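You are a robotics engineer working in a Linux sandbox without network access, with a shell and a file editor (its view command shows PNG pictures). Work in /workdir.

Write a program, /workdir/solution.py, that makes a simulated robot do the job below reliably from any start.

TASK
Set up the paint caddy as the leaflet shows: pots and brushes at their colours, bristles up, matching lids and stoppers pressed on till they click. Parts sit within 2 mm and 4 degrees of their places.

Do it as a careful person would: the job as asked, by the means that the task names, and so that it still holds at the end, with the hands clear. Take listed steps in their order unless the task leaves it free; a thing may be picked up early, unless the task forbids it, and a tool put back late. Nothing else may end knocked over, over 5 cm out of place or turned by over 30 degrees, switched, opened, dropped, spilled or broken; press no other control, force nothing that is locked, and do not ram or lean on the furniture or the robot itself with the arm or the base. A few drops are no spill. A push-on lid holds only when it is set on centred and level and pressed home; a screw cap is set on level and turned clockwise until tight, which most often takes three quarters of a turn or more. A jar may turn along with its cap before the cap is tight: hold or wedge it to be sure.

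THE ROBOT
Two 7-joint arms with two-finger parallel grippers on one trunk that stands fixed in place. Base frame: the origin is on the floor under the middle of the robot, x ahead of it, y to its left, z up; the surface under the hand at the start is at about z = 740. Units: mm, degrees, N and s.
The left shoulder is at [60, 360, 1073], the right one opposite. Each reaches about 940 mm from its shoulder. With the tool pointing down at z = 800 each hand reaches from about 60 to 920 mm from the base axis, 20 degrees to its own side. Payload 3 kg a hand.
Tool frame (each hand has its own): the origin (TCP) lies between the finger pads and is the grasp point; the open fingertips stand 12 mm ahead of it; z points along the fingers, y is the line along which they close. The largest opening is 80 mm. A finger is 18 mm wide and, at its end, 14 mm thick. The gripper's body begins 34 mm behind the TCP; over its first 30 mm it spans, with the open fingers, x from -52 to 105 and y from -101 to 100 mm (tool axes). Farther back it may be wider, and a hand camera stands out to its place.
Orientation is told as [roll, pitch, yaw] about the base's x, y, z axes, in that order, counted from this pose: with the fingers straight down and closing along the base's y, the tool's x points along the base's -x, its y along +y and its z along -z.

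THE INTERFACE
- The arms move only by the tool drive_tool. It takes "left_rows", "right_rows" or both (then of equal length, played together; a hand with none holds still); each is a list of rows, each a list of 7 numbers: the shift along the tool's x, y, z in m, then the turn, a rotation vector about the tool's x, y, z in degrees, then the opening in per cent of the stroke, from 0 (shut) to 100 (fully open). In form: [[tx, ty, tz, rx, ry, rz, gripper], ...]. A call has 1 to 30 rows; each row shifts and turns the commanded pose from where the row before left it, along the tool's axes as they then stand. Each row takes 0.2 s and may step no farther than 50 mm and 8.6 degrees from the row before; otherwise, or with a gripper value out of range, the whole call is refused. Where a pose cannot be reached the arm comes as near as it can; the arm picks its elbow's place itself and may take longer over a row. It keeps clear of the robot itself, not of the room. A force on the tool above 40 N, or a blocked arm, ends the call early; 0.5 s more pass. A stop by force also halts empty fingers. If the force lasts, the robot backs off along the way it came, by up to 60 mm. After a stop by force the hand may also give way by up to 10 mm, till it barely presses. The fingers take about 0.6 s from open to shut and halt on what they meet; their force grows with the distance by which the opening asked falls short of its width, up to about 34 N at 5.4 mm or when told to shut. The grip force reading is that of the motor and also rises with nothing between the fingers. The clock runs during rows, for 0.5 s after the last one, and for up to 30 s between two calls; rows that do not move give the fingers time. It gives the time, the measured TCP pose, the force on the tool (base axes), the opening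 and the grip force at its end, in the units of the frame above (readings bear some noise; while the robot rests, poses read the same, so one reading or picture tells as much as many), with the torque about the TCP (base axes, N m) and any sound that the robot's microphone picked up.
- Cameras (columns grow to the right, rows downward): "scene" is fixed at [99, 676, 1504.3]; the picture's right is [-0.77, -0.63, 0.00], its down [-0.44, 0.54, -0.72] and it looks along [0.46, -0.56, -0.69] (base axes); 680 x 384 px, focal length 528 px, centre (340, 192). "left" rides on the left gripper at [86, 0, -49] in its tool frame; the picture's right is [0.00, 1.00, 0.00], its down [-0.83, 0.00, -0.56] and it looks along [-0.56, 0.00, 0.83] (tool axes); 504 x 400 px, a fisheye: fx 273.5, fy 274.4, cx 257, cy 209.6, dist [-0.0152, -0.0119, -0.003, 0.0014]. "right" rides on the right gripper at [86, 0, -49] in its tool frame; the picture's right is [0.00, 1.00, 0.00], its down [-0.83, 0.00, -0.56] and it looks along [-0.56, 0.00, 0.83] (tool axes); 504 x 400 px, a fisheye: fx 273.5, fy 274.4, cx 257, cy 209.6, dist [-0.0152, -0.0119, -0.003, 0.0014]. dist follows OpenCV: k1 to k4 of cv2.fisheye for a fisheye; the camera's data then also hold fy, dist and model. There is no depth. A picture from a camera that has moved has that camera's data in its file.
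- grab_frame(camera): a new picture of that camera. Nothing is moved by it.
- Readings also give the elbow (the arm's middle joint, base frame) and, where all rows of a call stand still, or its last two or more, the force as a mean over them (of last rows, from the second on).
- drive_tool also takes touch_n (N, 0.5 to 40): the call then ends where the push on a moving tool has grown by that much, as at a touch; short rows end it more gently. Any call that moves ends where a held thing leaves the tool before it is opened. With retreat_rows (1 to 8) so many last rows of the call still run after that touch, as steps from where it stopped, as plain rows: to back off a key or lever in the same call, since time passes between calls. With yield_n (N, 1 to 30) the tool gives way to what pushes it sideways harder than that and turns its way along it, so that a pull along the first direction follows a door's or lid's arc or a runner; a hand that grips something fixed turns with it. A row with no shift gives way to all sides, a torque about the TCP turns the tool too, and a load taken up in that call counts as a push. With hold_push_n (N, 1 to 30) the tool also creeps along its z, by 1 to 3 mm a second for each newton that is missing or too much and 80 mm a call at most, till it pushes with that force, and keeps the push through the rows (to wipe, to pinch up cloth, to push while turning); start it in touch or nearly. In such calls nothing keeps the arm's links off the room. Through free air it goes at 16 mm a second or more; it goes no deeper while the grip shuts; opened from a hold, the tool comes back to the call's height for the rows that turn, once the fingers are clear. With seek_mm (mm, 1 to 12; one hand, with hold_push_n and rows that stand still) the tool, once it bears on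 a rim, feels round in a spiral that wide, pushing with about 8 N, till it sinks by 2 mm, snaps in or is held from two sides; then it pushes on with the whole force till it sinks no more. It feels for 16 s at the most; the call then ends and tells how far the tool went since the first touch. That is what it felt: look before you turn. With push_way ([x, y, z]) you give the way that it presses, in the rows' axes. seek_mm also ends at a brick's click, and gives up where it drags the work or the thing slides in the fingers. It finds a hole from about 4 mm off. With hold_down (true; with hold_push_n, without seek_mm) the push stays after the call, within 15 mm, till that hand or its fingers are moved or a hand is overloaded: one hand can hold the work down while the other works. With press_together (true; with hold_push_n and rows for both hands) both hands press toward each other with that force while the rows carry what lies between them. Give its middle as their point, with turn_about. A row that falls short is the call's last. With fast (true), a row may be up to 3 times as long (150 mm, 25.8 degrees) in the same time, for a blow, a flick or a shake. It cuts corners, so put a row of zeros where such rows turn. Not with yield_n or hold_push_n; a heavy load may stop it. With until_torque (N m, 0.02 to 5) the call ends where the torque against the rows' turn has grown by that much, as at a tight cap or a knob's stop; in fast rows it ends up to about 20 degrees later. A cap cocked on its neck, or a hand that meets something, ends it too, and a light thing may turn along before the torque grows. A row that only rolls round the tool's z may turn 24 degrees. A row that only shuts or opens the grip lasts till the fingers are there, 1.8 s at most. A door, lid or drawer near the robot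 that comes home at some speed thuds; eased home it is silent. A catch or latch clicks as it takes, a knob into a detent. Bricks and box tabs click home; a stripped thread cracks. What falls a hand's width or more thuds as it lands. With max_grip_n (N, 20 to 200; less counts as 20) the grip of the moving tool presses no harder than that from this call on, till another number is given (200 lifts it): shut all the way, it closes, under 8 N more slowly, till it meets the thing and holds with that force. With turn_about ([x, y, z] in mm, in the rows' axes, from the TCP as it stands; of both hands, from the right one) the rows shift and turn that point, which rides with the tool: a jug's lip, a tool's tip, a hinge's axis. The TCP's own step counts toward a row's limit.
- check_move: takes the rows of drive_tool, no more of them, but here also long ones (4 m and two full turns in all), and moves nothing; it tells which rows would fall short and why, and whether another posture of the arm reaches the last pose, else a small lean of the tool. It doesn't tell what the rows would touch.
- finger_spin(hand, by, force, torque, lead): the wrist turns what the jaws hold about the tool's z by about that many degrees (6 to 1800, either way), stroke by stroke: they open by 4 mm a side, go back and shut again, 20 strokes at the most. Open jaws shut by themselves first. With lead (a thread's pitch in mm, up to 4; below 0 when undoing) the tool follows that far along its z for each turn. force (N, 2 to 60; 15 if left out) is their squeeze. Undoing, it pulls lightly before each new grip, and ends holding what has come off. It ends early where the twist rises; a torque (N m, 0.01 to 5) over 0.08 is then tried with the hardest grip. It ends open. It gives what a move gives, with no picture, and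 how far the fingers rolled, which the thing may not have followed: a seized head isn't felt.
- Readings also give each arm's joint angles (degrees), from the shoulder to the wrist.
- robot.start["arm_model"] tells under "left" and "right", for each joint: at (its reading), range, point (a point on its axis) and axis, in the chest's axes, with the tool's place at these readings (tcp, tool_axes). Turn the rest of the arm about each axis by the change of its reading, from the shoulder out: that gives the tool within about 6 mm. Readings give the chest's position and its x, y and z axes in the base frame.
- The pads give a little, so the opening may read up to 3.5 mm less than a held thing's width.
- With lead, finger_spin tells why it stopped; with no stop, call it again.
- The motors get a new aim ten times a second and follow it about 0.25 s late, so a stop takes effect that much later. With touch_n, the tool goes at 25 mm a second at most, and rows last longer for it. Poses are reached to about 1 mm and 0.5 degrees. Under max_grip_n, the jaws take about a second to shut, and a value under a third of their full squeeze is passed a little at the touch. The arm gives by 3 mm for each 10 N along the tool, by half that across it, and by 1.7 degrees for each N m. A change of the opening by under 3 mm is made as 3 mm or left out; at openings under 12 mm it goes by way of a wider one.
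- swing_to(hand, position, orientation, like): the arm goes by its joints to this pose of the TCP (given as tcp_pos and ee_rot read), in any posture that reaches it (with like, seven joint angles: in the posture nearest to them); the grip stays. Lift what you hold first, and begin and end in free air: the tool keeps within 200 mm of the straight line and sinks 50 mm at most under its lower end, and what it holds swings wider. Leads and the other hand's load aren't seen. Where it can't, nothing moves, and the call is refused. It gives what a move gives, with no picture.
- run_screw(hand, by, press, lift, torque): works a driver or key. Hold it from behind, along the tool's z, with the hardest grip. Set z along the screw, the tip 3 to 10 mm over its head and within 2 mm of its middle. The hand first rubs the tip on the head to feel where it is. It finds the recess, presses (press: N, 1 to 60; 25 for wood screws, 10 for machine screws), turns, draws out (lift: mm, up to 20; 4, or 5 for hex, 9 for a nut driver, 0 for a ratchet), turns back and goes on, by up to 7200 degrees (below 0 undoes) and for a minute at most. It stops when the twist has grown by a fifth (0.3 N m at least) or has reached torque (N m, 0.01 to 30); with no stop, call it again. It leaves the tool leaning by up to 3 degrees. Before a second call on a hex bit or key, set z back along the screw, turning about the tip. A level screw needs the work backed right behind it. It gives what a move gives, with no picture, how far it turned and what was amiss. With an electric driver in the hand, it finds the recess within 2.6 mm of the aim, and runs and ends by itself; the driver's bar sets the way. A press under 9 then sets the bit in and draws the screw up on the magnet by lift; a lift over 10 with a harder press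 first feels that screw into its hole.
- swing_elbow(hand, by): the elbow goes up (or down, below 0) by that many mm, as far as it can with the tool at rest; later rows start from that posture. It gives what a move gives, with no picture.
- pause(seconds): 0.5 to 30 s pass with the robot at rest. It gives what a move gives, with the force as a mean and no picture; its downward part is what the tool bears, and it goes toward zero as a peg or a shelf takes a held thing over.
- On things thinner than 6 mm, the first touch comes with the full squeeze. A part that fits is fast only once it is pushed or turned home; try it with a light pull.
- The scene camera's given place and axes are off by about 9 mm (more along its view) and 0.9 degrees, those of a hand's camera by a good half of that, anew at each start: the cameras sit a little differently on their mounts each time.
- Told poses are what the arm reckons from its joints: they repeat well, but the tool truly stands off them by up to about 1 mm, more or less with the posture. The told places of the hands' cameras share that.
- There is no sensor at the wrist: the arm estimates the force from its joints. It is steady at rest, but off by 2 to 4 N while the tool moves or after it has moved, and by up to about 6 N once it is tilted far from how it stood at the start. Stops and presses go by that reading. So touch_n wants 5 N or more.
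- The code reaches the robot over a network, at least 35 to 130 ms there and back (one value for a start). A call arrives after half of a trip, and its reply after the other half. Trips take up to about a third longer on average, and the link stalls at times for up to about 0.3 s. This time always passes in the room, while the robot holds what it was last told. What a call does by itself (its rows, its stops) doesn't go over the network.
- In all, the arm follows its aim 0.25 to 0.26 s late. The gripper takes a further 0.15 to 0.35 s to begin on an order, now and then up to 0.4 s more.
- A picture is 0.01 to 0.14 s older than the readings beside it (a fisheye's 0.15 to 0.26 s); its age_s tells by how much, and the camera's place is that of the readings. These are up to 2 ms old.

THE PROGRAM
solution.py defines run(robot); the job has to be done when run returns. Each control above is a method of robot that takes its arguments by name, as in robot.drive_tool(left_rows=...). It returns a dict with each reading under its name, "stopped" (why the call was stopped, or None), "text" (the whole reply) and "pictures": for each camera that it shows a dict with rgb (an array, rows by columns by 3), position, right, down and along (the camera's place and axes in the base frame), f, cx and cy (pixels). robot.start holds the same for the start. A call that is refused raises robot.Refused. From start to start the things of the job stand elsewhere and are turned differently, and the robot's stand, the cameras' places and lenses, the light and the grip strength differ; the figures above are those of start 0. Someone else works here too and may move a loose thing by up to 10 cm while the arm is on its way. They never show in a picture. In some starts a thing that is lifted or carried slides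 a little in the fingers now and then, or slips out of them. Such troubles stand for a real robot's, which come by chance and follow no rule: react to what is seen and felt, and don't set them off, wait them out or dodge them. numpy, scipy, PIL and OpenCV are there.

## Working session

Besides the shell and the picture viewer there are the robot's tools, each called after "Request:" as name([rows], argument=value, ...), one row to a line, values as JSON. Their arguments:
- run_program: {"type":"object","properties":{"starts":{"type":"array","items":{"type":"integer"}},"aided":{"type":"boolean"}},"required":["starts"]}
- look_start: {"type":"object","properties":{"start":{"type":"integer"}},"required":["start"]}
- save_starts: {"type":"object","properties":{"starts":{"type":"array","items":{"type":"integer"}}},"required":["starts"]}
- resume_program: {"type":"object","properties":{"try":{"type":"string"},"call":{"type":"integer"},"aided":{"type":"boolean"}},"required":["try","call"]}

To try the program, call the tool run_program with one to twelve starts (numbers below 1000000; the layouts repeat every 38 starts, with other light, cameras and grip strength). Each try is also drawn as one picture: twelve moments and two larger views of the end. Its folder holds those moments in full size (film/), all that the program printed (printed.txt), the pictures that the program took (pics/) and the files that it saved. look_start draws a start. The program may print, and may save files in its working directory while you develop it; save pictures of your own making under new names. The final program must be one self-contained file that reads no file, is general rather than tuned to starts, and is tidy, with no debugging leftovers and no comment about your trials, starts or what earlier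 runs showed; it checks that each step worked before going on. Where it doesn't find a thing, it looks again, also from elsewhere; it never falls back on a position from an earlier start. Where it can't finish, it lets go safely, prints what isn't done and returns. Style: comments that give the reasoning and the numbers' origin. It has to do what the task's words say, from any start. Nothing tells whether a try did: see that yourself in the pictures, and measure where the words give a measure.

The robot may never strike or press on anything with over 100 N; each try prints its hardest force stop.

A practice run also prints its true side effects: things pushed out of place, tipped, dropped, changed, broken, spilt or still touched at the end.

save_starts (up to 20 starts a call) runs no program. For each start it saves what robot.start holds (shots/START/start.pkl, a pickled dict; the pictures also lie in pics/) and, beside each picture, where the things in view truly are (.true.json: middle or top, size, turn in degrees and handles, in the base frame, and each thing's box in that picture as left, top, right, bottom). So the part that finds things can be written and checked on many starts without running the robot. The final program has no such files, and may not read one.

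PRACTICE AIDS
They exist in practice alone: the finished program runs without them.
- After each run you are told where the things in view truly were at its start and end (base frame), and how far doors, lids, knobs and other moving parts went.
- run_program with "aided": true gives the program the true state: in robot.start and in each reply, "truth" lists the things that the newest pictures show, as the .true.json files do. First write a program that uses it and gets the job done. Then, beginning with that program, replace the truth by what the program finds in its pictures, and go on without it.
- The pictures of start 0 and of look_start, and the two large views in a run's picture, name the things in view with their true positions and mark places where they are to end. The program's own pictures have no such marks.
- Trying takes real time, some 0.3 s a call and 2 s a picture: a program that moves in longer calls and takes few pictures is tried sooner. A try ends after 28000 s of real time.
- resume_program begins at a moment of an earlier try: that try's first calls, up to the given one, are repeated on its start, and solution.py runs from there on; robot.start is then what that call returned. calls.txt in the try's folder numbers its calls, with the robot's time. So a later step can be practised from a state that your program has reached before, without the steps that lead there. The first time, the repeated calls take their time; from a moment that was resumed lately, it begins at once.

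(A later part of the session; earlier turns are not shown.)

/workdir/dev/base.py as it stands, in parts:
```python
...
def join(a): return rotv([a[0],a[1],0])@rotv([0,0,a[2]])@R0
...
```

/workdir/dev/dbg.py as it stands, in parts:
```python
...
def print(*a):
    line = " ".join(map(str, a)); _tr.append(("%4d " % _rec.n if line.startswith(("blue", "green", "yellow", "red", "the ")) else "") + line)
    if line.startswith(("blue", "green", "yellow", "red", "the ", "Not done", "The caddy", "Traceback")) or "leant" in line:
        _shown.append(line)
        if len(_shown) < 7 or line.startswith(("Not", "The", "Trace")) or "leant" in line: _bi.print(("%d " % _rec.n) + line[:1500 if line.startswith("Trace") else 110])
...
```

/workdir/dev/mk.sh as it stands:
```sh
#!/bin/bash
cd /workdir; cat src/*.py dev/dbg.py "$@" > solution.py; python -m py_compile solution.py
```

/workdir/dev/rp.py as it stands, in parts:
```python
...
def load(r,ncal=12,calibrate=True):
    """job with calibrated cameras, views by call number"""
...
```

```bash
cd /workdir && cat src/e_plan.py; cat dev/dbg.py dev/sum.sh dev/t23.py; ls; ls runs 2>/dev/null | tail -30
```

```text
# ---------------------------------------------------------------------------------------------- planning

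# Opening of the jaws round each part: 7 to 9 mm to spare on each side.
OPENING = {"pot": 68.0, "lid": 74.0, "stopper": 32.0, "brush": 27.0}
# Heights on the part that the fingertips may reach down to when it is to be put in: a pot by its top, a lid
# by its skirt, a stopper by the knob just over its flange, a brush by its ferrule.
FINGERTIP_AT = {"pot": (37,), "lid": (3, 8), "stopper": (13,), "brush": (103,)}
# Heights at which a part may be taken when it has to change hands, which leave the above places free.
HANDLE_AT = {"pot": (14,), "lid": (7.5,), "stopper": (1,), "brush": (58, 49, 12)}
# Heights at which a part that lies awkwardly may be taken just to move it to a better spot.
ANYHOW_AT = {"pot": (29, 46), "lid": (7.5,), "stopper": (4, 9, 17), "brush": (30, 75, 90)}
# How far a part goes in from its first touch, and the gap above that from which the camera sees past it.
ENTRY = {"pot": 22.0, "lid": 12.0, "stopper": 10.0, "brush": 26.5}
HOVER = {"pot": 70.0, "lid": 55.0, "stopper": 45.0, "brush": 45.0}
# The tilts at which a part may be put aside, and their costs: any but upright means more handling, or rolling.
SET_DOWN = {"pot": {0: 0, 180: 2, 88: 6}, "lid": {0: 0, 180: 2}, "stopper": {0: 0, 66: 2, 114: 3, 180: 3},
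            "brush": {90: 0}}
# The TCP's height on a brush for stroking it upright, at which the hand clears the other brushes' tips, and
# how far aside the stroke begins: a leaning brush stands out by 6 mm there.
STROKE_AT, STROKE = 123.0, 13.0
STAND_OFF = 75.0            # from here the hand's camera looks straight at what it is about to grip
HEIGHTS = np.array([825, 860, 915, 970, 1040])      # to travel at; the first clears a pot that has not been seen
PASS_COST, RELAY_COST, AWKWARD = 2.0, 3.5, 10.0


class Grip:
    """A way to hold a part: its pose in the tool frame, and whether it can be put in from there."""

    def __init__(self, hold, placing, cost=0.0):
        self.hold, self.placing, self.cost = hold, placing, cost


def grips(kind, anyhow=False):
    def hold(height, degrees, depth):
        R = turn([0, np.pi - np.radians(degrees), 0])           # at 0 degrees the part's top faces the palm
        return Pose(depth * UP - R[:, 2] * height, R)

    found = []
    for (rank, tip), degrees in itertools.product(enumerate(FINGERTIP_AT[kind]), (0, 15, -15, 30, -30)):
        corner = 9 * (np.cos(np.radians(degrees)) + abs(np.sin(np.radians(degrees))))       # of the 18 mm pad
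        found.append(Grip(hold(tip + corner, degrees, PAD_MIDDLE), True, rank + abs(degrees) / 30))
    for (rank, height), depth, degrees in itertools.product(
            enumerate(HANDLE_AT[kind]), (PAD_MIDDLE, 7.5), (*range(-165, -59, 15), *range(60, 181, 15))):
        found.append(Grip(hold(height, degrees, depth), False, 0.4 * rank ** 2 + 0.1 * (depth - PAD_MIDDLE)))
    for height, depth, degrees in itertools.product(ANYHOW_AT[kind] * anyhow, (5, 9.5), range(-170, 181, 10)):
        found.append(Grip(hold(height, degrees, depth), False, 0.2 * depth))
    return found


def crowding(room):
    """The cost of having so little room: nothing from 14 mm on, impossible under 2 mm."""
    return np.where(room < 2, np.inf, ((14 - room).clip(0) / 6) ** 2)


@functools.lru_cache
def hand_skin(opening):
    """Points on the hand, and the margin each asks for: the body's shape is known less well than the fingers'."""
    fingers = Boxes(finger_boxes(opening), Pose()).skin(6.0)
    body = np.vstack([Boxes(HAND_BODY + CAMERA_BODY, Pose()).skin(14.0), Boxes(WRIST_BODY, Pose()).skin(30.0)])
    return np.vstack([fingers, body]), np.r_[np.zeros(len(fingers)), np.full(len(body), 5.0)]


def aligned(tool, hold, goal):
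    """The tool pose nearest to `tool` that has the held part at `goal`, whatever its roll."""
    held = tool @ hold
    return tool.nudged(goal.p - held.p, swing(held.z, goal.z), held.p)


def way_up(part):
    """The way along which a resting part is approached and lifted."""
    return part.pose.z if part.pose.z[2] > 0.9 else UP


def centred(hold):
    """Shutting jaws bring a round part into the plane between them."""
    return Pose(hold.p * (1, 0, 1), turn([0, np.arctan2(hold.z[0], hold.z[2]), 0]))


class Planner:
    """Chooses poses by their cost: strain of the arm, lack of room, lean of the tool."""

    def __init__(self, scene, arms):
        self.scene, self.arms = scene, arms

    def other(self, arm):
        return self.arms[OTHER[arm.name]]

    def room(self, tools, opening, skip=(), load=None, more=()):
        points, margins = hand_skin(opening)
        if load:
            skin = load.hold.place(load.skin(8.0))
            points, margins = np.vstack([points, skin]), np.r_[margins, np.zeros(len(skin))]
        solids = self.scene.solids(*skip) + self.scene.rack + list(more)
        return self.scene.room(np.array([tool.place(points) for tool in tools]), margins, solids)

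    def stances(self, arm, part, pose, options, beneath=()):
        """For each grip the best (cost, tool pose) with the part at `pose`."""
        upright = x_up(pose)
        tools = [(grip, upright.spun(roll) @ grip.hold.inverse())
                 for grip in options for roll in np.radians(range(0, 360, 15))]
        tools = [(grip, tool) for grip, tool in tools if tool.z[2] < -0.64]         # leaning 50 degrees at most
        best = dict.fromkeys(options, (np.inf, None))
        if not tools:
            return best
        cost = np.maximum(arm.strain([tool for _, tool in tools]),
                          arm.strain([tool.moved(90 * UP) for _, tool in tools]))
        # Jaws that close level centre the part; others push it along the table.
        cost += [(degrees_between(t.z, -UP) / 35) ** 2 + (t.R[2, 1] / 0.25) ** 2 for _, t in tools]
        able = np.flatnonzero(np.isfinite(cost))
        if len(able):
            cost[able] += crowding(self.room([tools[i][1] for i in able], OPENING[part.kind], [part, *beneath]))
        for i in able:
            grip, tool = tools[i]
            if cost[i] < best[grip][0]:
                best[grip] = (cost[i], tool)
        return best

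    def seatings(self, arm, part, options):
        placing = [grip for grip in options if grip.placing]
        # A stopper's flange keeps the fingertips off its own lid.
        beneath = [self.scene.part("lid", part.colour)] * (part.kind == "stopper")
        return self.stances(arm, part, self.scene.caddy.seat(part), placing, beneath)

    def takeovers(self, part, hold, onward):
        """Ways for the other hand to take a part held so: (cost, its grip, its tool in the giver's frame).

        onward: for each grip, the (cost, tool pose) of what that hand is then to do with the part.
        """
        points, margins = hand_skin(OPENING[part.kind])
        giver = Boxes(finger_boxes(OPENING[part.kind]) + finger_boxes(2 * part.radius - 6)
                      + HAND_BODY + CAMERA_BODY + WRIST_BODY, Pose())
        found = []
        for grip, (cost, _) in onward.items():
            for quarter in range(4 if np.isfinite(cost) else 0):
                tool = hold.spun(quarter * np.pi / 2) @ grip.hold.inverse()
                if tool.z[2] < 0.3:                     # the wrists need 75 degrees between them
                    room = np.min(giver.gap(tool.place(points)) - margins)
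                    # Crossed jaws are better: each pair then centres the part along the other's pads.
                    found.append((cost + grip.cost + crowding(room) + 0.5 * (quarter % 2 == 0), grip, tool))
        return sorted((f for f in found if np.isfinite(f[0])), key=lambda f: f[0])

    def meeting(self, giver, part, takeovers):
        """Where the two hands meet, as low as there is room: (cost, grip, giver's tool, taker's tool)."""
        taker, options = self.other(giver), []
        across = np.array([0.0, -SIDE[giver.name], 0.0])
        for cost, grip, relative in takeovers[:4]:
            for degrees in range(0, 360, 20):
                R = turn(np.radians(degrees) * across) @ turn(swing(unit(UP - relative.z), across))
                for x, z in itertools.product((440, 540), (880, 940, 1000)):
                    give = Pose((x, 0, z) - R @ relative.p / 2, R)
                    take = give @ relative
                    if max(give.z[2], take.z[2]) < 0.1:
                        options.append((cost + (z - 880) / 120 + 2 + give.z[2] + take.z[2], grip, give, take))
        if not options:
            return np.inf, None, None, None
        cost = np.array([option[0] for option in options])
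        for arm, k in ((giver, 2), (taker, 3)):
            for back in (0, STAND_OFF):
                able = np.flatnonzero(np.isfinite(cost))
                if len(able):
                    tools = [options[i][k].moved(-back * options[i][k].z) for i in able]
                    cost[able] += arm.strain(tools) / 2
                    cost[able] += crowding(self.room(tools, OPENING[part.kind], [part]) - 20)
        return (cost.min(),) + options[cost.argmin()][1:]

    def set_downs(self, arm, part, options):
        """For each grip the best (cost, tool pose) to leave the part on a free spot, upright if it can stand."""
        best = dict.fromkeys(options, (np.inf, None))
        spot = self.scene.free_spot(part)
        if spot is None:
            return best
        for tilt, extra in SET_DOWN[part.kind].items():
            for yaw in np.radians(range(0, 360, 45)) if tilt % 180 else [0]:
                pose = Pose(spot, turn(yaw * UP) @ turn([0, np.radians(tilt), 0]))
                middle, lowest = part.at(pose).middle, pose.place(part.skin())[:, 2].min()
                pose = pose.moved((spot - middle) * (1, 1, 0) + (TABLE_Z - lowest) * UP)
                for grip, (cost, tool) in self.stances(arm, part, pose, options).items():
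                    best[grip] = min(best[grip], (cost + extra, tool), key=lambda stance: stance[0])
        return best

    def pick(self, part, may_relay, anyhow=False):
        """The cheapest way to take up a part, counting what has to follow: (arm, grip, tool, next step), or ()."""
        options = grips(part.kind, anyhow)
        seatings = {arm: self.seatings(arm, part, options) for arm in self.arms.values()}
        least = min(cost for found in seatings.values() for cost, _ in found.values())
        plans = [(np.inf,)]
        for arm in self.arms.values():
            takes = [(cost + grip.cost, grip, tool)
                     for grip, (cost, tool) in self.stances(arm, part, part.pose, options).items() if tool]
            takes.sort(key=lambda take: take[0])
            plans += [(cost + seatings[arm][grip][0], arm, grip, tool, "insert")
                      for cost, grip, tool in takes if grip.placing]
            for cost, grip, tool in takes[:12]:
                if not grip.placing and cost + least + PASS_COST < min(plan[0] for plan in plans):
                    plans += [(cost + PASS_COST + takeover[0], arm, grip, tool, "pass")
                              for takeover in self.takeovers(part, grip.hold, seatings[self.other(arm)])[:1]]
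            extra = RELAY_COST + least + PASS_COST * (part.kind == "brush")
            if may_relay and takes and takes[0][0] + extra < min(plan[0] for plan in plans):
                downs = self.set_downs(arm, part, [grip for _, grip, _ in takes[:8]])
                plans += [(cost + extra + downs[grip][0], arm, grip, tool, "relay") for cost, grip, tool in takes[:8]]
        best = min(plans, key=lambda plan: plan[0])
        if best[0] > AWKWARD and not anyhow:
            return self.pick(part, may_relay, anyhow=True)
        return best[1:]

    def strokes(self, brush, way):
        """Ways (cost, arm, tool pose) to lay the side of the shut fingers against a seated brush, from `way`."""
        down = -brush.pose.z
        at = brush.pose.place(STROKE_AT * UP) + (5.6 + 9) * way                 # ferrule, and half a finger
        tools = [Pose(at, np.stack([x, np.cross(down, x), down], 1)) for x in (way, -way)]
        cost = crowding(self.room([tool.moved(STROKE * way) for tool in tools], 0.0, [brush]))
        return [(c, arm, tool) for arm in self.arms.values()
                for c, tool in zip(cost + arm.strain(tools), tools) if np.isfinite(c)]

    def viewpoints(self, arm, point, distance, unlike=(), variety=35.0, pitches=(-15, 5, 25)):
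        """Ways (cost, arm, tool pose) to look at a point; the camera should be turned well away from `unlike`."""
        tools = []
        for yaw, pitch in itertools.product(np.radians(range(0, 360, 30)), np.radians(pitches)):
            R = turn(yaw * UP) @ turn([0, pitch, 0]) @ DOWN
            tools.append(Pose(point - R @ (CAMERA_MOUNT.z * distance + CAMERA_MOUNT.p), R))
        other = self.other(arm)
        staying = other.solids() + [other.forearm(), other.load] if other.load else other.solids(other.park)
        cost = arm.strain(tools) + crowding(self.room(tools, arm.opening, load=arm.load, more=staying) - 15)
        for i, tool in enumerate(tools):
            eye, mark = tool @ CAMERA_MOUNT, arm.mark(tool) - arm.mark(arm.pose)
            cost[i] += np.linalg.norm(mark[:3]) / 600 + np.linalg.norm(mark[3:]) / 4
            cost[i] += sum((max(variety - degrees_between(eye.z, way), 0) / 12) ** 2 for way in unlike)
            if other.load:                          # the forearms must not cross
                apart = (tool.place(-WRIST_BACK * UP) - other.pose.place(-WRIST_BACK * UP))[1] * SIDE[arm.name]
                cost[i] += (max(240 - apart, 0) / 40) ** 2 if apart > 160 else np.inf
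            cost[i] += 3 * any(s.depth(eye.p, eye.z) < distance - 45 for s in self.scene.solids() + staying)
        return [(c, arm, tool) for c, tool in zip(cost, tools) if np.isfinite(c)]

    def path(self, arm, goal):
        """Up, across and down by the shortest way that leaves 20 mm of room; None if there is no such way."""
        points = hand_skin(arm.opening)[0]
        if arm.load:
            points = np.vstack([points, arm.load.hold.place(arm.load.skin())])
        other = self.other(arm)
        in_the_way = other.solids() + [other.forearm()] + [other.load] * bool(other.load)

        def roomy(tools):
            return self.room(tools, arm.opening, load=arm.load, more=in_the_way).min() > 20

        def raised(pose):
            lowest = pose.place(points)[:, 2].min()
            return [pose.moved(lift * UP) for lift in np.unique((HEIGHTS - lowest).clip(0))
                    if roomy([pose.moved(lift * UP)])]

        ways = []
        for start, end in itertools.product(raised(arm.pose), raised(goal)):
            middle = Pose(*unpack((arm.mark(start) + arm.mark(end)) / 2))
            aside = 130 * unit(np.cross(UP, end.p - start.p))
            ways += [[start, *via, end, goal] for via in ([], [middle.moved(aside)], [middle.moved(-aside)])]
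        ways.sort(key=lambda way: np.linalg.norm(np.diff([pose.p for pose in [arm.pose] + way], axis=0), axis=1).sum())
        clear = (way for way in ways if roomy([Pose(p, R) for p, R in zip(*unpack(arm.route(way[:-1], 25.0)))]))
        return next((way for way in itertools.islice(clear, 6) if arm.reaches(way)), None)


# ======================= development wrapper (never part of the final file)
import builtins as _bi
_tr = []; _shown = []
def print(*a):
    line = " ".join(map(str, a)); _tr.append(("%4d " % _rec.n if line.startswith(("blue", "green", "yellow", "red", "the ")) else "") + line)
    if line.startswith(("blue", "green", "yellow", "red", "the ", "Not done", "The caddy", "Traceback")) or "leant" in line:
        _shown.append(line)
        if len(_shown) < 7 or line.startswith(("Not", "The", "Trace")) or "leant" in line: _bi.print(("%d " % _rec.n) + line[:1500 if line.startswith("Trace") else 110])
import pickle as _pk, time as _time, traceback as _tb
np.set_printoptions(suppress=True, precision=1, linewidth=200)
_NAMES = {"pot": "non-spill pot", "lid": "funnel lid", "stopper": "pot stopper", "brush": "chubby brush"}
class _Rec:
    def __init__(s, robot):
        s.r, s.start, s.Refused, s.log, s.truth, s.n, s.clock = robot, robot.start, robot.Refused, [("start", {}, robot.start)], robot.start.get("truth"), 0, 0
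    def __getattr__(s, name):
        def call(**k):
            try: r = getattr(s.r, name)(**k)
            except s.Refused as e:
                s.n += 1; s.log.append((name, k, str(e))); raise
            s.n += 1; s.log.append((name, k, r)); s.clock = r.get("clock", s.clock)
            if r.get("truth"): s.truth = r["truth"]
            odd = [l for l in r["text"].split("\n") if name != "grab_frame" and not l.startswith(("clock", "left_", "right_", "chest", "stops so far", "every row")) and "joints allow" not in l and "changed by as much" not in l]
            if odd: print("   [%d %s]" % (s.n, name), " | ".join(odd)[:330])
            return r
        return call
_rec = None
def _true(part, fresh=False):
    if not _rec.truth: return ""
    T = [t for t in _rec.truth if t["name"] == _NAMES[part.kind]]
    if not T: return "no truth"
    t = min(T, key=lambda t: np.linalg.norm(np.array(t["centre"]) - part.middle))
    return "err %s tilt %.0f/%s" % (part.middle - t["centre"], degrees_between(part.pose.z, UP), t["tilt"])
def _after(cls, name, f):
    orig = getattr(cls, name)
    def g(self, *a, **k):
        t = _time.process_time(); r = orig(self, *a, **k); f(self, r, _time.process_time() - t, *a, **k); return r
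    setattr(cls, name, g)
_fit = fit; _last = [0]
def fit(*a, **k):
    _last[0] = _fit(*a, **k); return _last[0]
def _say(*a): print("%4d %5.0fs" % (_rec.n, _rec.clock), *a)
def _sv(job, r, t):
    s = job.scene; _say("survey cpu %.0f" % t, "caddy", s.caddy.pose.p, "tilt %.1f" % degrees_between(s.caddy.pose.z, UP), "leaflet", s.leaflet_x, "rack", len(s.rack))
    for p in s.parts:
        if not p.pose: print("     NOT FOUND", p)
        elif VERBOSE or (p.kind != "brush" and p.pose.z[2] < 0.99) or (p.kind == "brush" and p.pose.z[0] < 0.99): print("    ", p, p.middle, np.round(p.pose.z, 2).tolist(), _true(p))
    cv2.imwrite("bare.png", s.bare.astype("u1") * 255)
VERBOSE = False
_after(Job, "survey", _sv)
_after(Planner, "pick", lambda s, r, t, part, *a, **k: r and _say("PLAN", part, part.middle, r[0].name, r[3], "phi %.0f" % np.degrees(np.arctan2(r[1].hold.z[0], -r[1].hold.z[2])), "lean/yaw", np.degrees(r[0].mark(r[2])[3:]).round(), "cpu %.1f" % t))
_after(Job, "close_on", lambda s, r, t, arm, part: _say("  grip", arm.name, arm.width, _true(part), "hold", r.p))
_after(Job, "measure_hold", lambda s, r, t, arm, v, *n: _say("  hold", len(r), arm.load.hold.p, "axis", np.degrees(arm.load.hold.z[:2]), "agree %.2f" % _last[0], _true(arm.load)))
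_after(Scene, "track_caddy", lambda s, r, t, v: _say("  caddy", s.caddy.pose.p, "agree %.2f" % r))
_snaps = {}
def _P(p): return None if p is None else (p.p, p.R)
def _snap(job, *a, **k):
    s = job.scene
    _snaps[_rec.n] = dict(mounts={h: _P(a.camera.mount) for h, a in job.arms.items()}, caddy=_P(s.caddy.pose) if s.caddy else None, leaflet=s.leaflet_x, rack=[_P(r.pose) for r in s.rack], bare=np.packbits(s.bare),
        parts=[(_P(p.pose), _P(p.hold), p.home, p.placing) for p in s.parts], loads={h: s.parts.index(a.load) if a.load else None for h, a in job.arms.items()}, openings={h: a.opening for h, a in job.arms.items()})
_after(Job, "look", _snap); _after(Job, "survey", _snap); _after(Job, "holder", _snap)
_run = run
def run(robot):
    global _rec
    _rec = _Rec(robot)
    try: _run(_rec)
    except Exception: print(_tb.format_exc()[-1500:])
    finally:
        _say("END cpu %.0f" % _time.process_time()); _pk.dump(_rec.log, open("log.pk", "wb")); _pk.dump(_snaps, open("snaps.pk", "wb")); open("trace.txt", "w").write("\n".join(_tr) + "\n")
#!/bin/bash
# condensed view of runs: dev/sum.sh 015
for d in /workdir/runs/$1*; do echo "== $(basename $d)"; grep -E "^ *[0-9]+ (blue|green|yellow|red|the )|Not done|Traceback|Error|NOT FOUND|survey|seek|\[[0-9]+ " $d/trace.txt | grep -v "heard: snap$" | grep -v "since the first touch: [^|]*$" | cut -c1-${W:-190} | head -${N:-30}; done
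import pickle,glob,os,sys,numpy as np
for r in sys.argv[1:]:
    log=pickle.load(open(f'/workdir/runs/{r}/log.pk','rb'))
    T=[(i,n,r.get('clock'),r['truth']) for i,(n,k,r) in enumerate(log) if not isinstance(r,str) and r.get('truth')]
    print(r)
    for i,n,c,tr in T[-22:]:
        print(i,n[:4],c,' '.join('%s:%d'%(t['centre'][:1],t['tilt']) for t in tr if t['name'] in('paint caddy','chubby brush')).replace('.0',''))
__pycache__
dev
pics
runs
shots
solution.py
src
start0
v
017_start10
017_start11
017_start12
017_start13
017_start14
017_start16
017_start17
017_start18
017_start19
017_start5
018_start17
018_start20
018_start21
018_start22
018_start23
018_start24
018_start25
018_start26
018_start28
018_start29
019_start14
019_start29
019_start30
019_start31
019_start32
019_start33
019_start34
019_start35
019_start36
019_start37
```

```bash
cd /workdir && dev/mk.sh && df -h /workdir | tail -1
```

```text
/dev/vda        252G  6.5G   75G   8% /
```

Request:
run_program(starts=[16,22,25,29], aided=true)

```text
start 16: the program ran to its end; ended at 1005 s after 631 calls; force stops 0; side effects: none; picture: runs/020_start16/film.png
truly, at the start (base frame, mm): paint caddy middle [470.0, 154.0, 760.0], turned 1.0 degrees; non-spill pot middle [655.0, 377.0, 775.0], turned -90.0 degrees; chubby brush middle [739.0, 178.0, 764.0], turned -90.0 degrees; non-spill pot middle [530.0, 342.0, 775.0], turned 88.0 degrees; chubby brush middle [739.0, 86.0, 764.0], turned -90.0 degrees; non-spill pot middle [693.0, 479.0, 775.0], turned 5.0 degrees; chubby brush middle [739.0, 132.0, 764.0], turned -90.0 degrees; non-spill pot middle [529.0, 473.0, 775.0], turned -178.0 degrees; chubby brush middle [739.0, 224.0, 764.0], turned -90.0 degrees; funnel lid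 middle [564.0, -180.0, 753.0], turned -105.0 degrees; pot stopper middle [765.0, -58.0, 758.0], turned 112.0 degrees; funnel lid middle [704.0, -136.0, 753.0], turned 133.0 degrees; pot stopper middle [745.0, 10.0, 758.0], turned 0.0 degrees; funnel lid middle [542.0, -93.0, 753.0], turned 80.0 degrees; pot stopper middle [749.0, 320.0, 758.0], turned -105.0 degrees; funnel lid middle [671.0, -50.0, 753.0], turned 82.0 degrees
truly, at the end (base frame, mm): paint caddy middle [470.0, 154.0, 760.0], turned 1.0 degrees; non-spill pot middle [356.0, 136.0, 778.0], turned -122.0 degrees; chubby brush middle [354.0, 195.0, 817.0], turned -179.0 degrees; non-spill pot middle [431.0, 138.0, 781.0], turned 74.0 degrees; chubby brush middle [429.0, 196.0, 819.0], turned 2.0 degrees; non-spill pot middle [507.0, 139.0, 783.0], turned -52.0 degrees; chubby brush middle [505.0, 197.0, 821.0], turned -89.0 degrees; non-spill pot middle [584.0, 140.0, 785.0], turned 179.0 degrees; chubby brush middle [581.0, 198.0, 824.0], turned 1.0 degrees; funnel lid middle [355.0, 136.0, 803.0], turned -32.0 degrees; pot stopper middle [355.0, 136.0, 812.0], turned 153.0 degrees; funnel lid middle [431.0, 138.0, 805.0], turned -144.0 degrees; pot stopper middle [430.0, 138.0, 814.0], turned 29.0 degrees; funnel lid middle [507.0, 139.0, 808.0], turned 167.0 degrees; pot stopper middle [506.0, 139.0, 817.0], turned -64.0 degrees; funnel lid middle [583.0, 140.0, 810.0], turned 148.0 degrees
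631 The caddy is set up.

start 22: the program ran to its end; ended at 980 s after 651 calls; force stops 0; side effects: none; picture: runs/020_start22/film.png
truly, at the start (base frame, mm): paint caddy middle [487.0, 208.0, 760.0], turned -58.0 degrees; non-spill pot middle [655.0, 427.0, 775.0], turned -90.0 degrees; chubby brush middle [739.0, 228.0, 764.0], turned -90.0 degrees; non-spill pot middle [540.0, 434.0, 775.0], turned 15.0 degrees; chubby brush middle [739.0, 136.0, 764.0], turned -90.0 degrees; non-spill pot middle [671.0, 582.0, 772.0], turned -15.0 degrees; chubby brush middle [739.0, 182.0, 764.0], turned -90.0 degrees; non-spill pot middle [499.0, 516.0, 773.0], turned -90.0 degrees; chubby brush middle [739.0, 274.0, 764.0], turned -90.0 degrees; funnel lid middle [506.0, -100.0, 753.0], turned -75.0 degrees; pot stopper middle [745.0, -5.0, 758.0], turned 0.0 degrees; funnel lid middle [635.0, -98.0, 753.0], turned -175.0 degrees; pot stopper middle [689.0, 80.0, 758.0], turned 165.0 degrees; funnel lid middle [489.0, -17.0, 751.0], turned 3.0 degrees; pot stopper middle [710.0, 337.0, 758.0], turned 6.0 degrees; funnel lid middle [655.0, -17.0, 753.0], turned 0.0 degrees
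truly, at the end (base frame, mm): paint caddy middle [489.0, 208.0, 760.0], turned -58.0 degrees; non-spill pot middle [414.0, 296.0, 779.0], turned -158.0 degrees; chubby brush middle [461.0, 327.0, 820.0], turned -44.0 degrees; non-spill pot middle [454.0, 232.0, 781.0], turned 24.0 degrees; chubby brush middle [501.0, 263.0, 821.0], turned -1.0 degrees; non-spill pot middle [494.0, 167.0, 782.0], turned 56.0 degrees; chubby brush middle [541.0, 198.0, 823.0], turned 180.0 degrees; non-spill pot middle [534.0, 103.0, 784.0], turned -168.0 degrees; chubby brush middle [582.0, 134.0, 824.0], turned 1.0 degrees; funnel lid middle [413.0, 296.0, 804.0], turned -95.0 degrees; pot stopper middle [412.0, 296.0, 813.0], turned -24.0 degrees; funnel lid middle [453.0, 232.0, 806.0], turned -173.0 degrees; pot stopper middle [453.0, 232.0, 814.0], turned 65.0 degrees; funnel lid middle [493.0, 167.0, 807.0], turned -85.0 degrees; pot stopper middle [493.0, 167.0, 816.0], turned 68.0 degrees; funnel lid middle [533.0, 103.0, 809.0], turned 45.0 degrees
63 blue pot: it is not where it was
651 The caddy is set up.

start 25: the program ran to its end; ended at 1007 s after 627 calls; force stops 0; side effects: none; picture: runs/020_start25/film.png
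truly, at the start (base frame, mm): paint caddy middle [534.0, 2.0, 760.0], turned 135.0 degrees; non-spill pot middle [706.0, 227.0, 775.0], turned -90.0 degrees; chubby brush middle [789.0, 27.0, 764.0], turned -90.0 degrees; non-spill pot middle [579.0, 229.0, 775.0], turned 117.0 degrees; chubby brush middle [788.0, -65.0, 764.0], turned -90.0 degrees; non-spill pot middle [685.0, 363.0, 775.0], turned -172.0 degrees; chubby brush middle [789.0, -19.0, 764.0], turned -90.0 degrees; non-spill pot middle [599.0, 380.0, 773.0], turned -27.0 degrees; chubby brush middle [789.0, 73.0, 764.0], turned -90.0 degrees; funnel lid middle [612.0, -307.0, 753.0], turned 0.0 degrees; pot stopper middle [793.0, -206.0, 758.0], turned 0.0 degrees; funnel lid middle [764.0, -334.0, 753.0], turned -7.0 degrees; pot stopper middle [816.0, -131.0, 758.0], turned 100.0 degrees; funnel lid middle [613.0, -217.0, 753.0], turned 0.0 degrees; pot stopper middle [848.0, 120.0, 758.0], turned -96.0 degrees; funnel lid middle [703.0, -217.0, 753.0], turned 0.0 degrees
truly, at the end (base frame, mm): paint caddy middle [539.0, 0.0, 760.0], turned 136.0 degrees; non-spill pot middle [631.0, -68.0, 786.0], turned -170.0 degrees; chubby brush middle [590.0, -109.0, 823.0], turned 177.0 degrees; non-spill pot middle [577.0, -15.0, 784.0], turned -35.0 degrees; chubby brush middle [535.0, -57.0, 821.0], turned 93.0 degrees; non-spill pot middle [522.0, 38.0, 782.0], turned 95.0 degrees; chubby brush middle [480.0, -4.0, 819.0], turned 177.0 degrees; non-spill pot middle [467.0, 90.0, 780.0], turned -134.0 degrees; chubby brush middle [425.0, 49.0, 817.0], turned 177.0 degrees; funnel lid middle [631.0, -68.0, 810.0], turned 79.0 degrees; pot stopper middle [630.0, -68.0, 819.0], turned 63.0 degrees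; funnel lid middle [576.0, -15.0, 808.0], turned 58.0 degrees; pot stopper middle [575.0, -15.0, 817.0], turned -62.0 degrees; funnel lid middle [521.0, 38.0, 806.0], turned 49.0 degrees; pot stopper middle [520.0, 38.0, 815.0], turned 80.0 degrees; funnel lid middle [466.0, 90.0, 804.0], turned 49.0 degrees
627 The caddy is set up.

start 29: the program ran to its end; ended at 964 s after 649 calls; force stops 0; side effects: none; picture: runs/020_start29/film.png
truly, at the start (base frame, mm): paint caddy middle [519.0, 48.0, 760.0], turned 39.0 degrees; non-spill pot middle [689.0, 261.0, 775.0], turned 62.0 degrees; chubby brush middle [789.0, 78.0, 764.0], turned -90.0 degrees; non-spill pot middle [538.0, 301.0, 772.0], turned 141.0 degrees; chubby brush middle [789.0, -14.0, 764.0], turned -90.0 degrees; non-spill pot middle [678.0, 395.0, 775.0], turned -83.0 degrees; chubby brush middle [789.0, 32.0, 764.0], turned -90.0 degrees; non-spill pot middle [588.0, 425.0, 774.0], turned 47.0 degrees; chubby brush middle [789.0, 124.0, 764.0], turned -90.0 degrees; funnel lid middle [562.0, -255.0, 753.0], turned 172.0 degrees; pot stopper middle [795.0, -155.0, 758.0], turned 0.0 degrees; funnel lid middle [682.0, -258.0, 753.0], turned 3.0 degrees; pot stopper middle [781.0, -72.0, 758.0], turned -37.0 degrees; funnel lid middle [568.0, -156.0, 753.0], turned -69.0 degrees; pot stopper middle [801.0, 223.0, 758.0], turned -93.0 degrees; funnel lid middle [735.0, -148.0, 753.0], turned -90.0 degrees
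truly, at the end (base frame, mm): paint caddy middle [519.0, 49.0, 760.0], turned 38.0 degrees; non-spill pot middle [439.0, -34.0, 779.0], turned -4.0 degrees; chubby brush middle [401.0, 11.0, 817.0], turned 3.0 degrees; non-spill pot middle [498.0, 13.0, 781.0], turned 149.0 degrees; chubby brush middle [461.0, 58.0, 819.0], turned -179.0 degrees; non-spill pot middle [558.0, 60.0, 783.0], turned -180.0 degrees; chubby brush middle [521.0, 106.0, 820.0], turned -180.0 degrees; non-spill pot middle [618.0, 107.0, 785.0], turned -42.0 degrees; chubby brush middle [580.0, 153.0, 822.0], turned -178.0 degrees; funnel lid middle [438.0, -34.0, 804.0], turned -85.0 degrees; pot stopper middle [438.0, -34.0, 813.0], turned -23.0 degrees; funnel lid middle [497.0, 13.0, 806.0], turned -82.0 degrees; pot stopper middle [497.0, 13.0, 815.0], turned -115.0 degrees; funnel lid middle [558.0, 60.0, 808.0], turned 1.0 degrees; pot stopper middle [557.0, 60.0, 817.0], turned -150.0 degrees; funnel lid middle [617.0, 107.0, 809.0], turned 146.0 degrees
649 The caddy is set up.
```

```bash
cd /workdir/dev && for s in 16 22 25 29; do echo == $s; grep -nE "leaning|doubt|END" ../runs/020_start$s/trace.txt; tail -12 ../runs/020_start$s/trace.txt | cut -c1-200; done; python - <<'E'
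import pickle,numpy as np
for s in (16,22,25,29):
    log=pickle.load(open(f'/workdir/runs/020_start{s}/log.pk','rb'))
    T=[(i,n,r.get('clock'),r['truth']) for i,(n,k,r) in enumerate(log) if not isinstance(r,str) and r.get('truth')]
    print(s)
    for i,n,c,tr in T[-8:]:
        print(i,n[:4],c,' '.join('%s:%s'%(t['centre'],t['tilt']) for t in tr if t['name'] in('paint caddy','chubby brush')).replace('.0',''))
print(T[-1][3][0]); print([t for t in T[-1][3] if t['name']=='chubby brush'][0])
E
```

```text
== 16
124:   leaning []
126: 631  1004s END cpu 49
 526   820s PLAN blue brush [739.6 223.8 764.8] left pass phi -90 lean/yaw [-0. -0. -0.] cpu 1.0
 540   843s   grip left 11.6 err [-0.2 -0.7  1.4] tilt 90/90 hold [57.5 -0.   7.9]
 548   855s   hold 2 [57.8  0.1  9. ] axis [-57.3  -0. ] agree 0.92 err [0.2 0.9 0.6] tilt 45/45
 553   861s   grip right 11.2 err [ 0.2 -0.1  0.6] tilt 45/45 hold [  0.5  -0.  115.2]
 563   880s   hold 2 [  1.1   0.5 119.3] axis [-0.1 -0.1] agree 0.98 err [-0.2  0.3 -3.9] tilt 2/2
 565   885s   caddy [469.6 154.6 775. ] agree 0.86
   touch [-0.1  1.  -0. ] 1.1161007711251216 False
 573   895s   caddy [469.4 154.4 775. ] agree 0.84
 628   994s   caddy [469.5 154.4 775. ] agree 0.96
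   leaning []
The caddy is set up.
 631  1004s END cpu 49
== 22
136:   leaning []
138: 651   980s END cpu 48
 543   793s PLAN blue brush [739.6 273.9 764.7] left pass phi -90 lean/yaw [-0. -0. -0.] cpu 1.1
 558   816s   grip left 11.5 err [0.3 0.  1.5] tilt 90/90 hold [57.6 -0.   7. ]
 566   826s   hold 2 [57.5 -0.1  7.7] axis [-57.3   0.1] agree 0.95 err [-0.2  0.7  1.1] tilt 45/45
 571   832s   grip right 10.9 err [-0.2 -0.3  0.1] tilt 45/45 hold [  0.4   0.  114.8]
 582   852s   hold 2 [  0.7   0.9 115.6] axis [-0.  -0.6] agree 0.94 err [ 0.4  0.3 -0.8] tilt 2/2
 584   856s   caddy [487.8 208.1 775.4] agree 0.91
   touch [-0.8 -0.1 -0. ] 1.4366000541150648 False
 592   866s   caddy [487.6 208.1 775.4] agree 0.97
 649   972s   caddy [487.6 208.5 775.4] agree 0.87
   leaning []
The caddy is set up.
 651   980s END cpu 48
== 25
127:   leaning []
129: 627  1006s END cpu 48
 525   838s PLAN red brush [788.9  26.6 766. ] left pass phi -90 lean/yaw [-0. -1. -1.] cpu 1.1
 537   855s   grip left 11.5 err [-0.1 -0.7  1.3] tilt 90/90 hold [58.1  0.   7.7]
 545   866s   hold 2 [58.2  0.   8.2] axis [-57.3  -0.1] agree 0.86 err [-0.  -0.1  0.4] tilt 45/45
 550   873s   grip right 11.0 err [-0.  -0.1  0.4] tilt 45/45 hold [  0.4  -0.  115.6]
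 560   887s   hold 2 [ -0.2  -0.9 115.4] axis [0.3 0.4] agree 0.87 err [ 0.8 -0.1  0.5] tilt 2/2
 562   892s   caddy [538.6  -0.3 775.7] agree 0.80
   touch [-0.1  0.1 -0. ] 1.0779154184909618 False
 570   902s   caddy [538.1  -0.2 775.7] agree 0.96
 625  1001s   caddy [538.7  -0.6 775.7] agree 0.92
   leaning []
The caddy is set up.
 627  1006s END cpu 48
== 29
126:   leaning ['red brush']
128:   leaning []
130: 649   964s END cpu 52
 542   790s   hold 2 [58.2  0.2  9.4] axis [-57.3   0. ] agree 0.85 err [-0.4 -0.  -0.3] tilt 45/45
 547   796s   grip right 11.0 err [-0.4 -0.  -0.3] tilt 45/45 hold [  0.6  -0.  114.9]
 558   811s   hold 2 [  1.3  -0.2 115.3] axis [-0.7  0.4] agree 0.91 err [ 0.2  0.9 -0.8] tilt 1/2
 560   816s   caddy [517.9  49.4 774.2] agree 0.80
   touch [-0.3  0.7 -0. ] 0.8784185892262579 False
 568   826s   caddy [517.9  49.3 774.2] agree 0.75
 623   918s   caddy [518.2  49.1 774.2] agree 0.94
   leaning ['red brush']
 647   956s   caddy [518.3  49.2 774.2] agree 0.93
   leaning []
The caddy is set up.
 649   964s END cpu 52
16
624 driv 990.5 [470, 154, 760]:2 [354, 195, 817]:2 [429, 196, 819]:2 [505, 197, 821]:2 [581, 198, 824]:2
625 grab None [470, 154, 760]:2 [354, 195, 817]:2 [429, 196, 819]:2 [505, 197, 821]:2 [581, 198, 824]:2
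626 chec None [470, 154, 760]:2 [354, 195, 817]:2 [429, 196, 819]:2 [505, 197, 821]:2 [581, 198, 824]:2
627 driv 994.2 [470, 154, 760]:2 [354, 195, 817]:2 [429, 196, 819]:2 [505, 197, 821]:2 [581, 198, 824]:2
628 grab None [470, 154, 760]:2 [354, 195, 817]:2 [429, 196, 819]:2 [505, 197, 821]:2 [581, 198, 824]:2
629 chec None [470, 154, 760]:2 [354, 195, 817]:2 [429, 196, 819]:2 [505, 197, 821]:2 [581, 198, 824]:2
630 driv 1002.9 [470, 154, 760]:2 [354, 195, 817]:2 [429, 196, 819]:2 [505, 197, 821]:2 [581, 198, 824]:2
631 swin 1004.5 [470, 154, 760]:2 [354, 195, 817]:2 [429, 196, 819]:2 [505, 197, 821]:2 [581, 198, 824]:2
22
644 chec None [489, 208, 760]:2 [461, 327, 820]:2 [501, 263, 821]:2 [541, 198, 823]:2 [582, 134, 824]:2
645 driv 969.1 [489, 208, 760]:2 [461, 327, 820]:2 [501, 263, 821]:2 [541, 198, 823]:2 [582, 134, 824]:2
646 grab None [489, 208, 760]:2 [461, 327, 820]:2 [501, 263, 821]:2 [541, 198, 823]:2 [582, 134, 824]:2
647 chec None [489, 208, 760]:2 [461, 327, 820]:2 [501, 263, 821]:2 [541, 198, 823]:2 [582, 134, 824]:2
648 driv 972.5 [489, 208, 760]:2 [461, 327, 820]:2 [501, 263, 821]:2 [541, 198, 823]:2 [582, 134, 824]:2
649 grab None [489, 208, 760]:2 [461, 327, 820]:2 [501, 263, 821]:2 [541, 198, 823]:2 [582, 134, 824]:2
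650 chec None [489, 208, 760]:2 [461, 327, 820]:2 [501, 263, 821]:2 [541, 198, 823]:2 [582, 134, 824]:2
651 driv 980.3 [489, 208, 760]:2 [461, 327, 820]:2 [501, 263, 821]:2 [541, 198, 823]:2 [582, 134, 824]:2
25
620 grab None [539, 0, 760]:2 [590, -109, 823]:2 [535, -57, 821]:2 [480, -4, 819]:2 [425, 49, 817]:2
621 chec None [539, 0, 760]:2 [590, -109, 823]:2 [535, -57, 821]:2 [480, -4, 819]:2 [425, 49, 817]:2
622 driv 996.9 [539, 0, 760]:2 [590, -109, 823]:2 [535, -57, 821]:2 [480, -4, 819]:2 [425, 49, 817]:2
623 chec None [539, 0, 760]:2 [590, -109, 823]:2 [535, -57, 821]:2 [480, -4, 819]:2 [425, 49, 817]:2
624 driv 1000.6 [539, 0, 760]:2 [590, -109, 823]:2 [535, -57, 821]:2 [480, -4, 819]:2 [425, 49, 817]:2
625 grab None [539, 0, 760]:2 [590, -109, 823]:2 [535, -57, 821]:2 [480, -4, 819]:2 [425, 49, 817]:2
626 chec None [539, 0, 760]:2 [590, -109, 823]:2 [535, -57, 821]:2 [480, -4, 819]:2 [425, 49, 817]:2
627 driv 1006.5 [539, 0, 760]:2 [590, -109, 823]:2 [535, -57, 821]:2 [480, -4, 819]:2 [425, 49, 817]:2
29
642 chec None [519, 49, 760]:2 [401, 11, 817]:2 [461, 58, 819]:2 [521, 106, 820]:2 [580, 153, 822]:2
643 driv 952.5 [519, 49, 760]:2 [401, 11, 817]:2 [461, 58, 819]:2 [521, 106, 820]:2 [580, 153, 822]:2
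644 grab None [519, 49, 760]:2 [401, 11, 817]:2 [461, 58, 819]:2 [521, 106, 820]:2 [580, 153, 822]:2
645 chec None [519, 49, 760]:2 [401, 11, 817]:2 [461, 58, 819]:2 [521, 106, 820]:2 [580, 153, 822]:2
646 driv 955.9 [519, 49, 760]:2 [401, 11, 817]:2 [461, 58, 819]:2 [521, 106, 820]:2 [580, 153, 822]:2
647 grab None [519, 49, 760]:2 [401, 11, 817]:2 [461, 58, 819]:2 [521, 106, 820]:2 [580, 153, 822]:2
648 chec None [519, 49, 760]:2 [401, 11, 817]:2 [461, 58, 819]:2 [521, 106, 820]:2 [580, 153, 822]:2
649 driv 964.4 [519, 49, 760]:2 [401, 11, 817]:2 [461, 58, 819]:2 [521, 106, 820]:2 [580, 153, 822]:2
{'name': 'paint caddy', 'centre': [519.0, 49.0, 760.0], 'size': [310.0, 120.0, 30.0], 'yaw': 38.0, 'tilt': 2, 'foot_top_z': [740.0, 780.0]}
{'name': 'chubby brush', 'centre': [401.0, 11.0, 817.0], 'size': [13.0, 13.0, 143.0], 'yaw': 3.0, 'tilt': 2, 'foot_top_z': [745.0, 888.0]}
```

View /workdir/runs/020_start22/film.png

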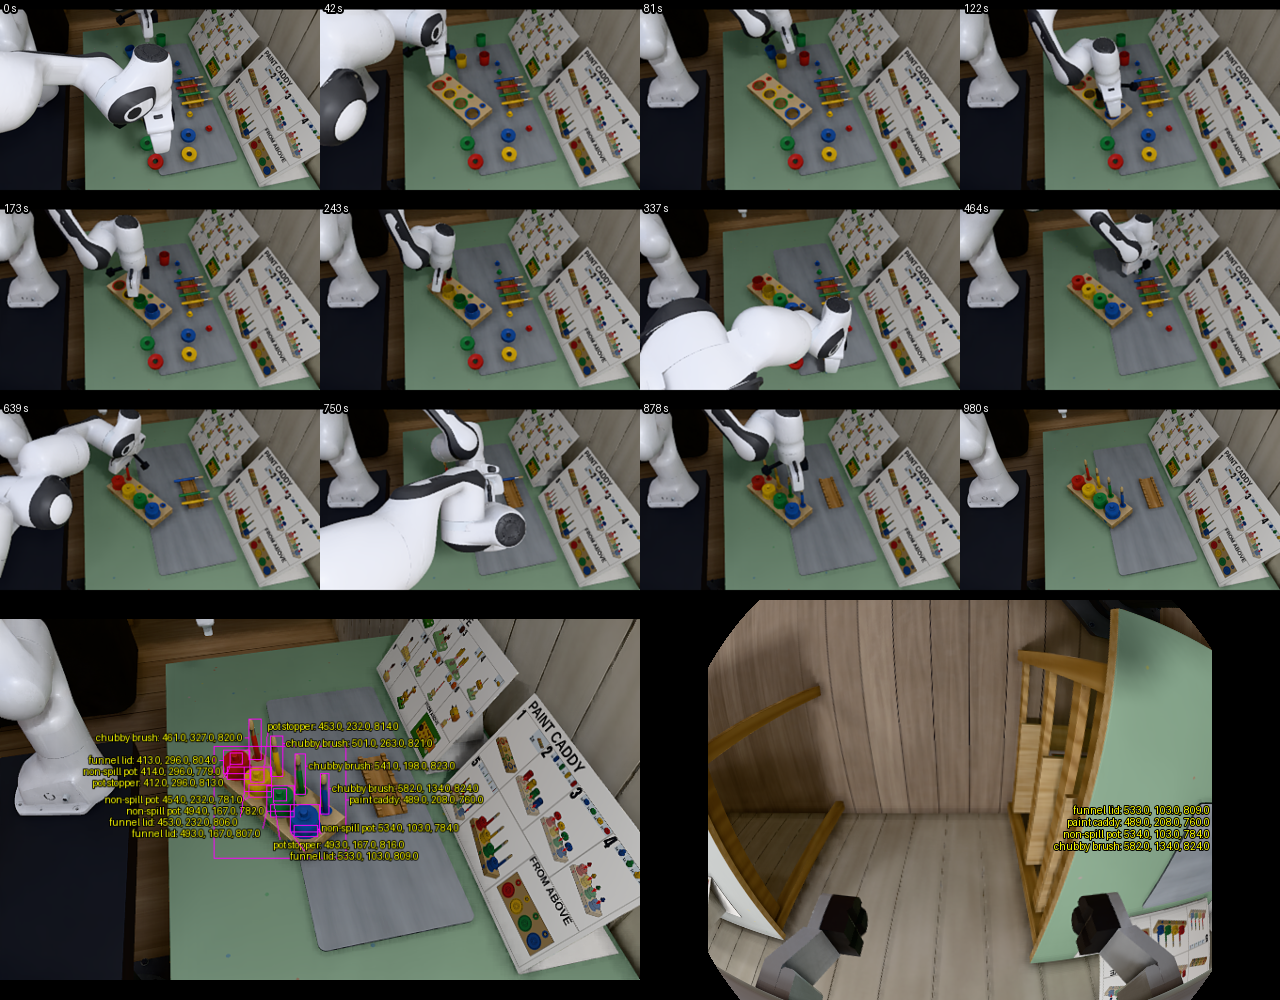

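```bash
cd /workdir && ls runs/020_start22 && ls runs/020_start22/film && cat dev/ed.py && cp -r src dev/src_before_clean && awk 'length>120{print FILENAME": "FNR}' src/*.py; python -m pyflakes --version 2>/dev/null; python -m pycodestyle --version 2>/dev/null
```

```text
bare.png
calls.txt
film
film.png
log.pk
pics
printed.txt
snaps.pk
solution.py
trace.txt
00_0s.png
01_42s.png
02_81s.png
03_122s.png
04_173s.png
05_243s.png
06_337s.png
07_464s.png
08_639s.png
09_750s.png
10_878s.png
11_980s.png
def sub(path, old, new, count=1):
    path='/workdir/'+path
    s=open(path).read()
    assert s.count(old)>=1, (path, old)
    open(path,'w').write(s.replace(old,new,count))
def between(path, a, b, new):
    path='/workdir/'+path
    s=open(path).read(); i=s.index(a); j=s.index(b,i+1) if b else len(s)
    open(path,'w').write(s[:i]+new+s[j:])
```

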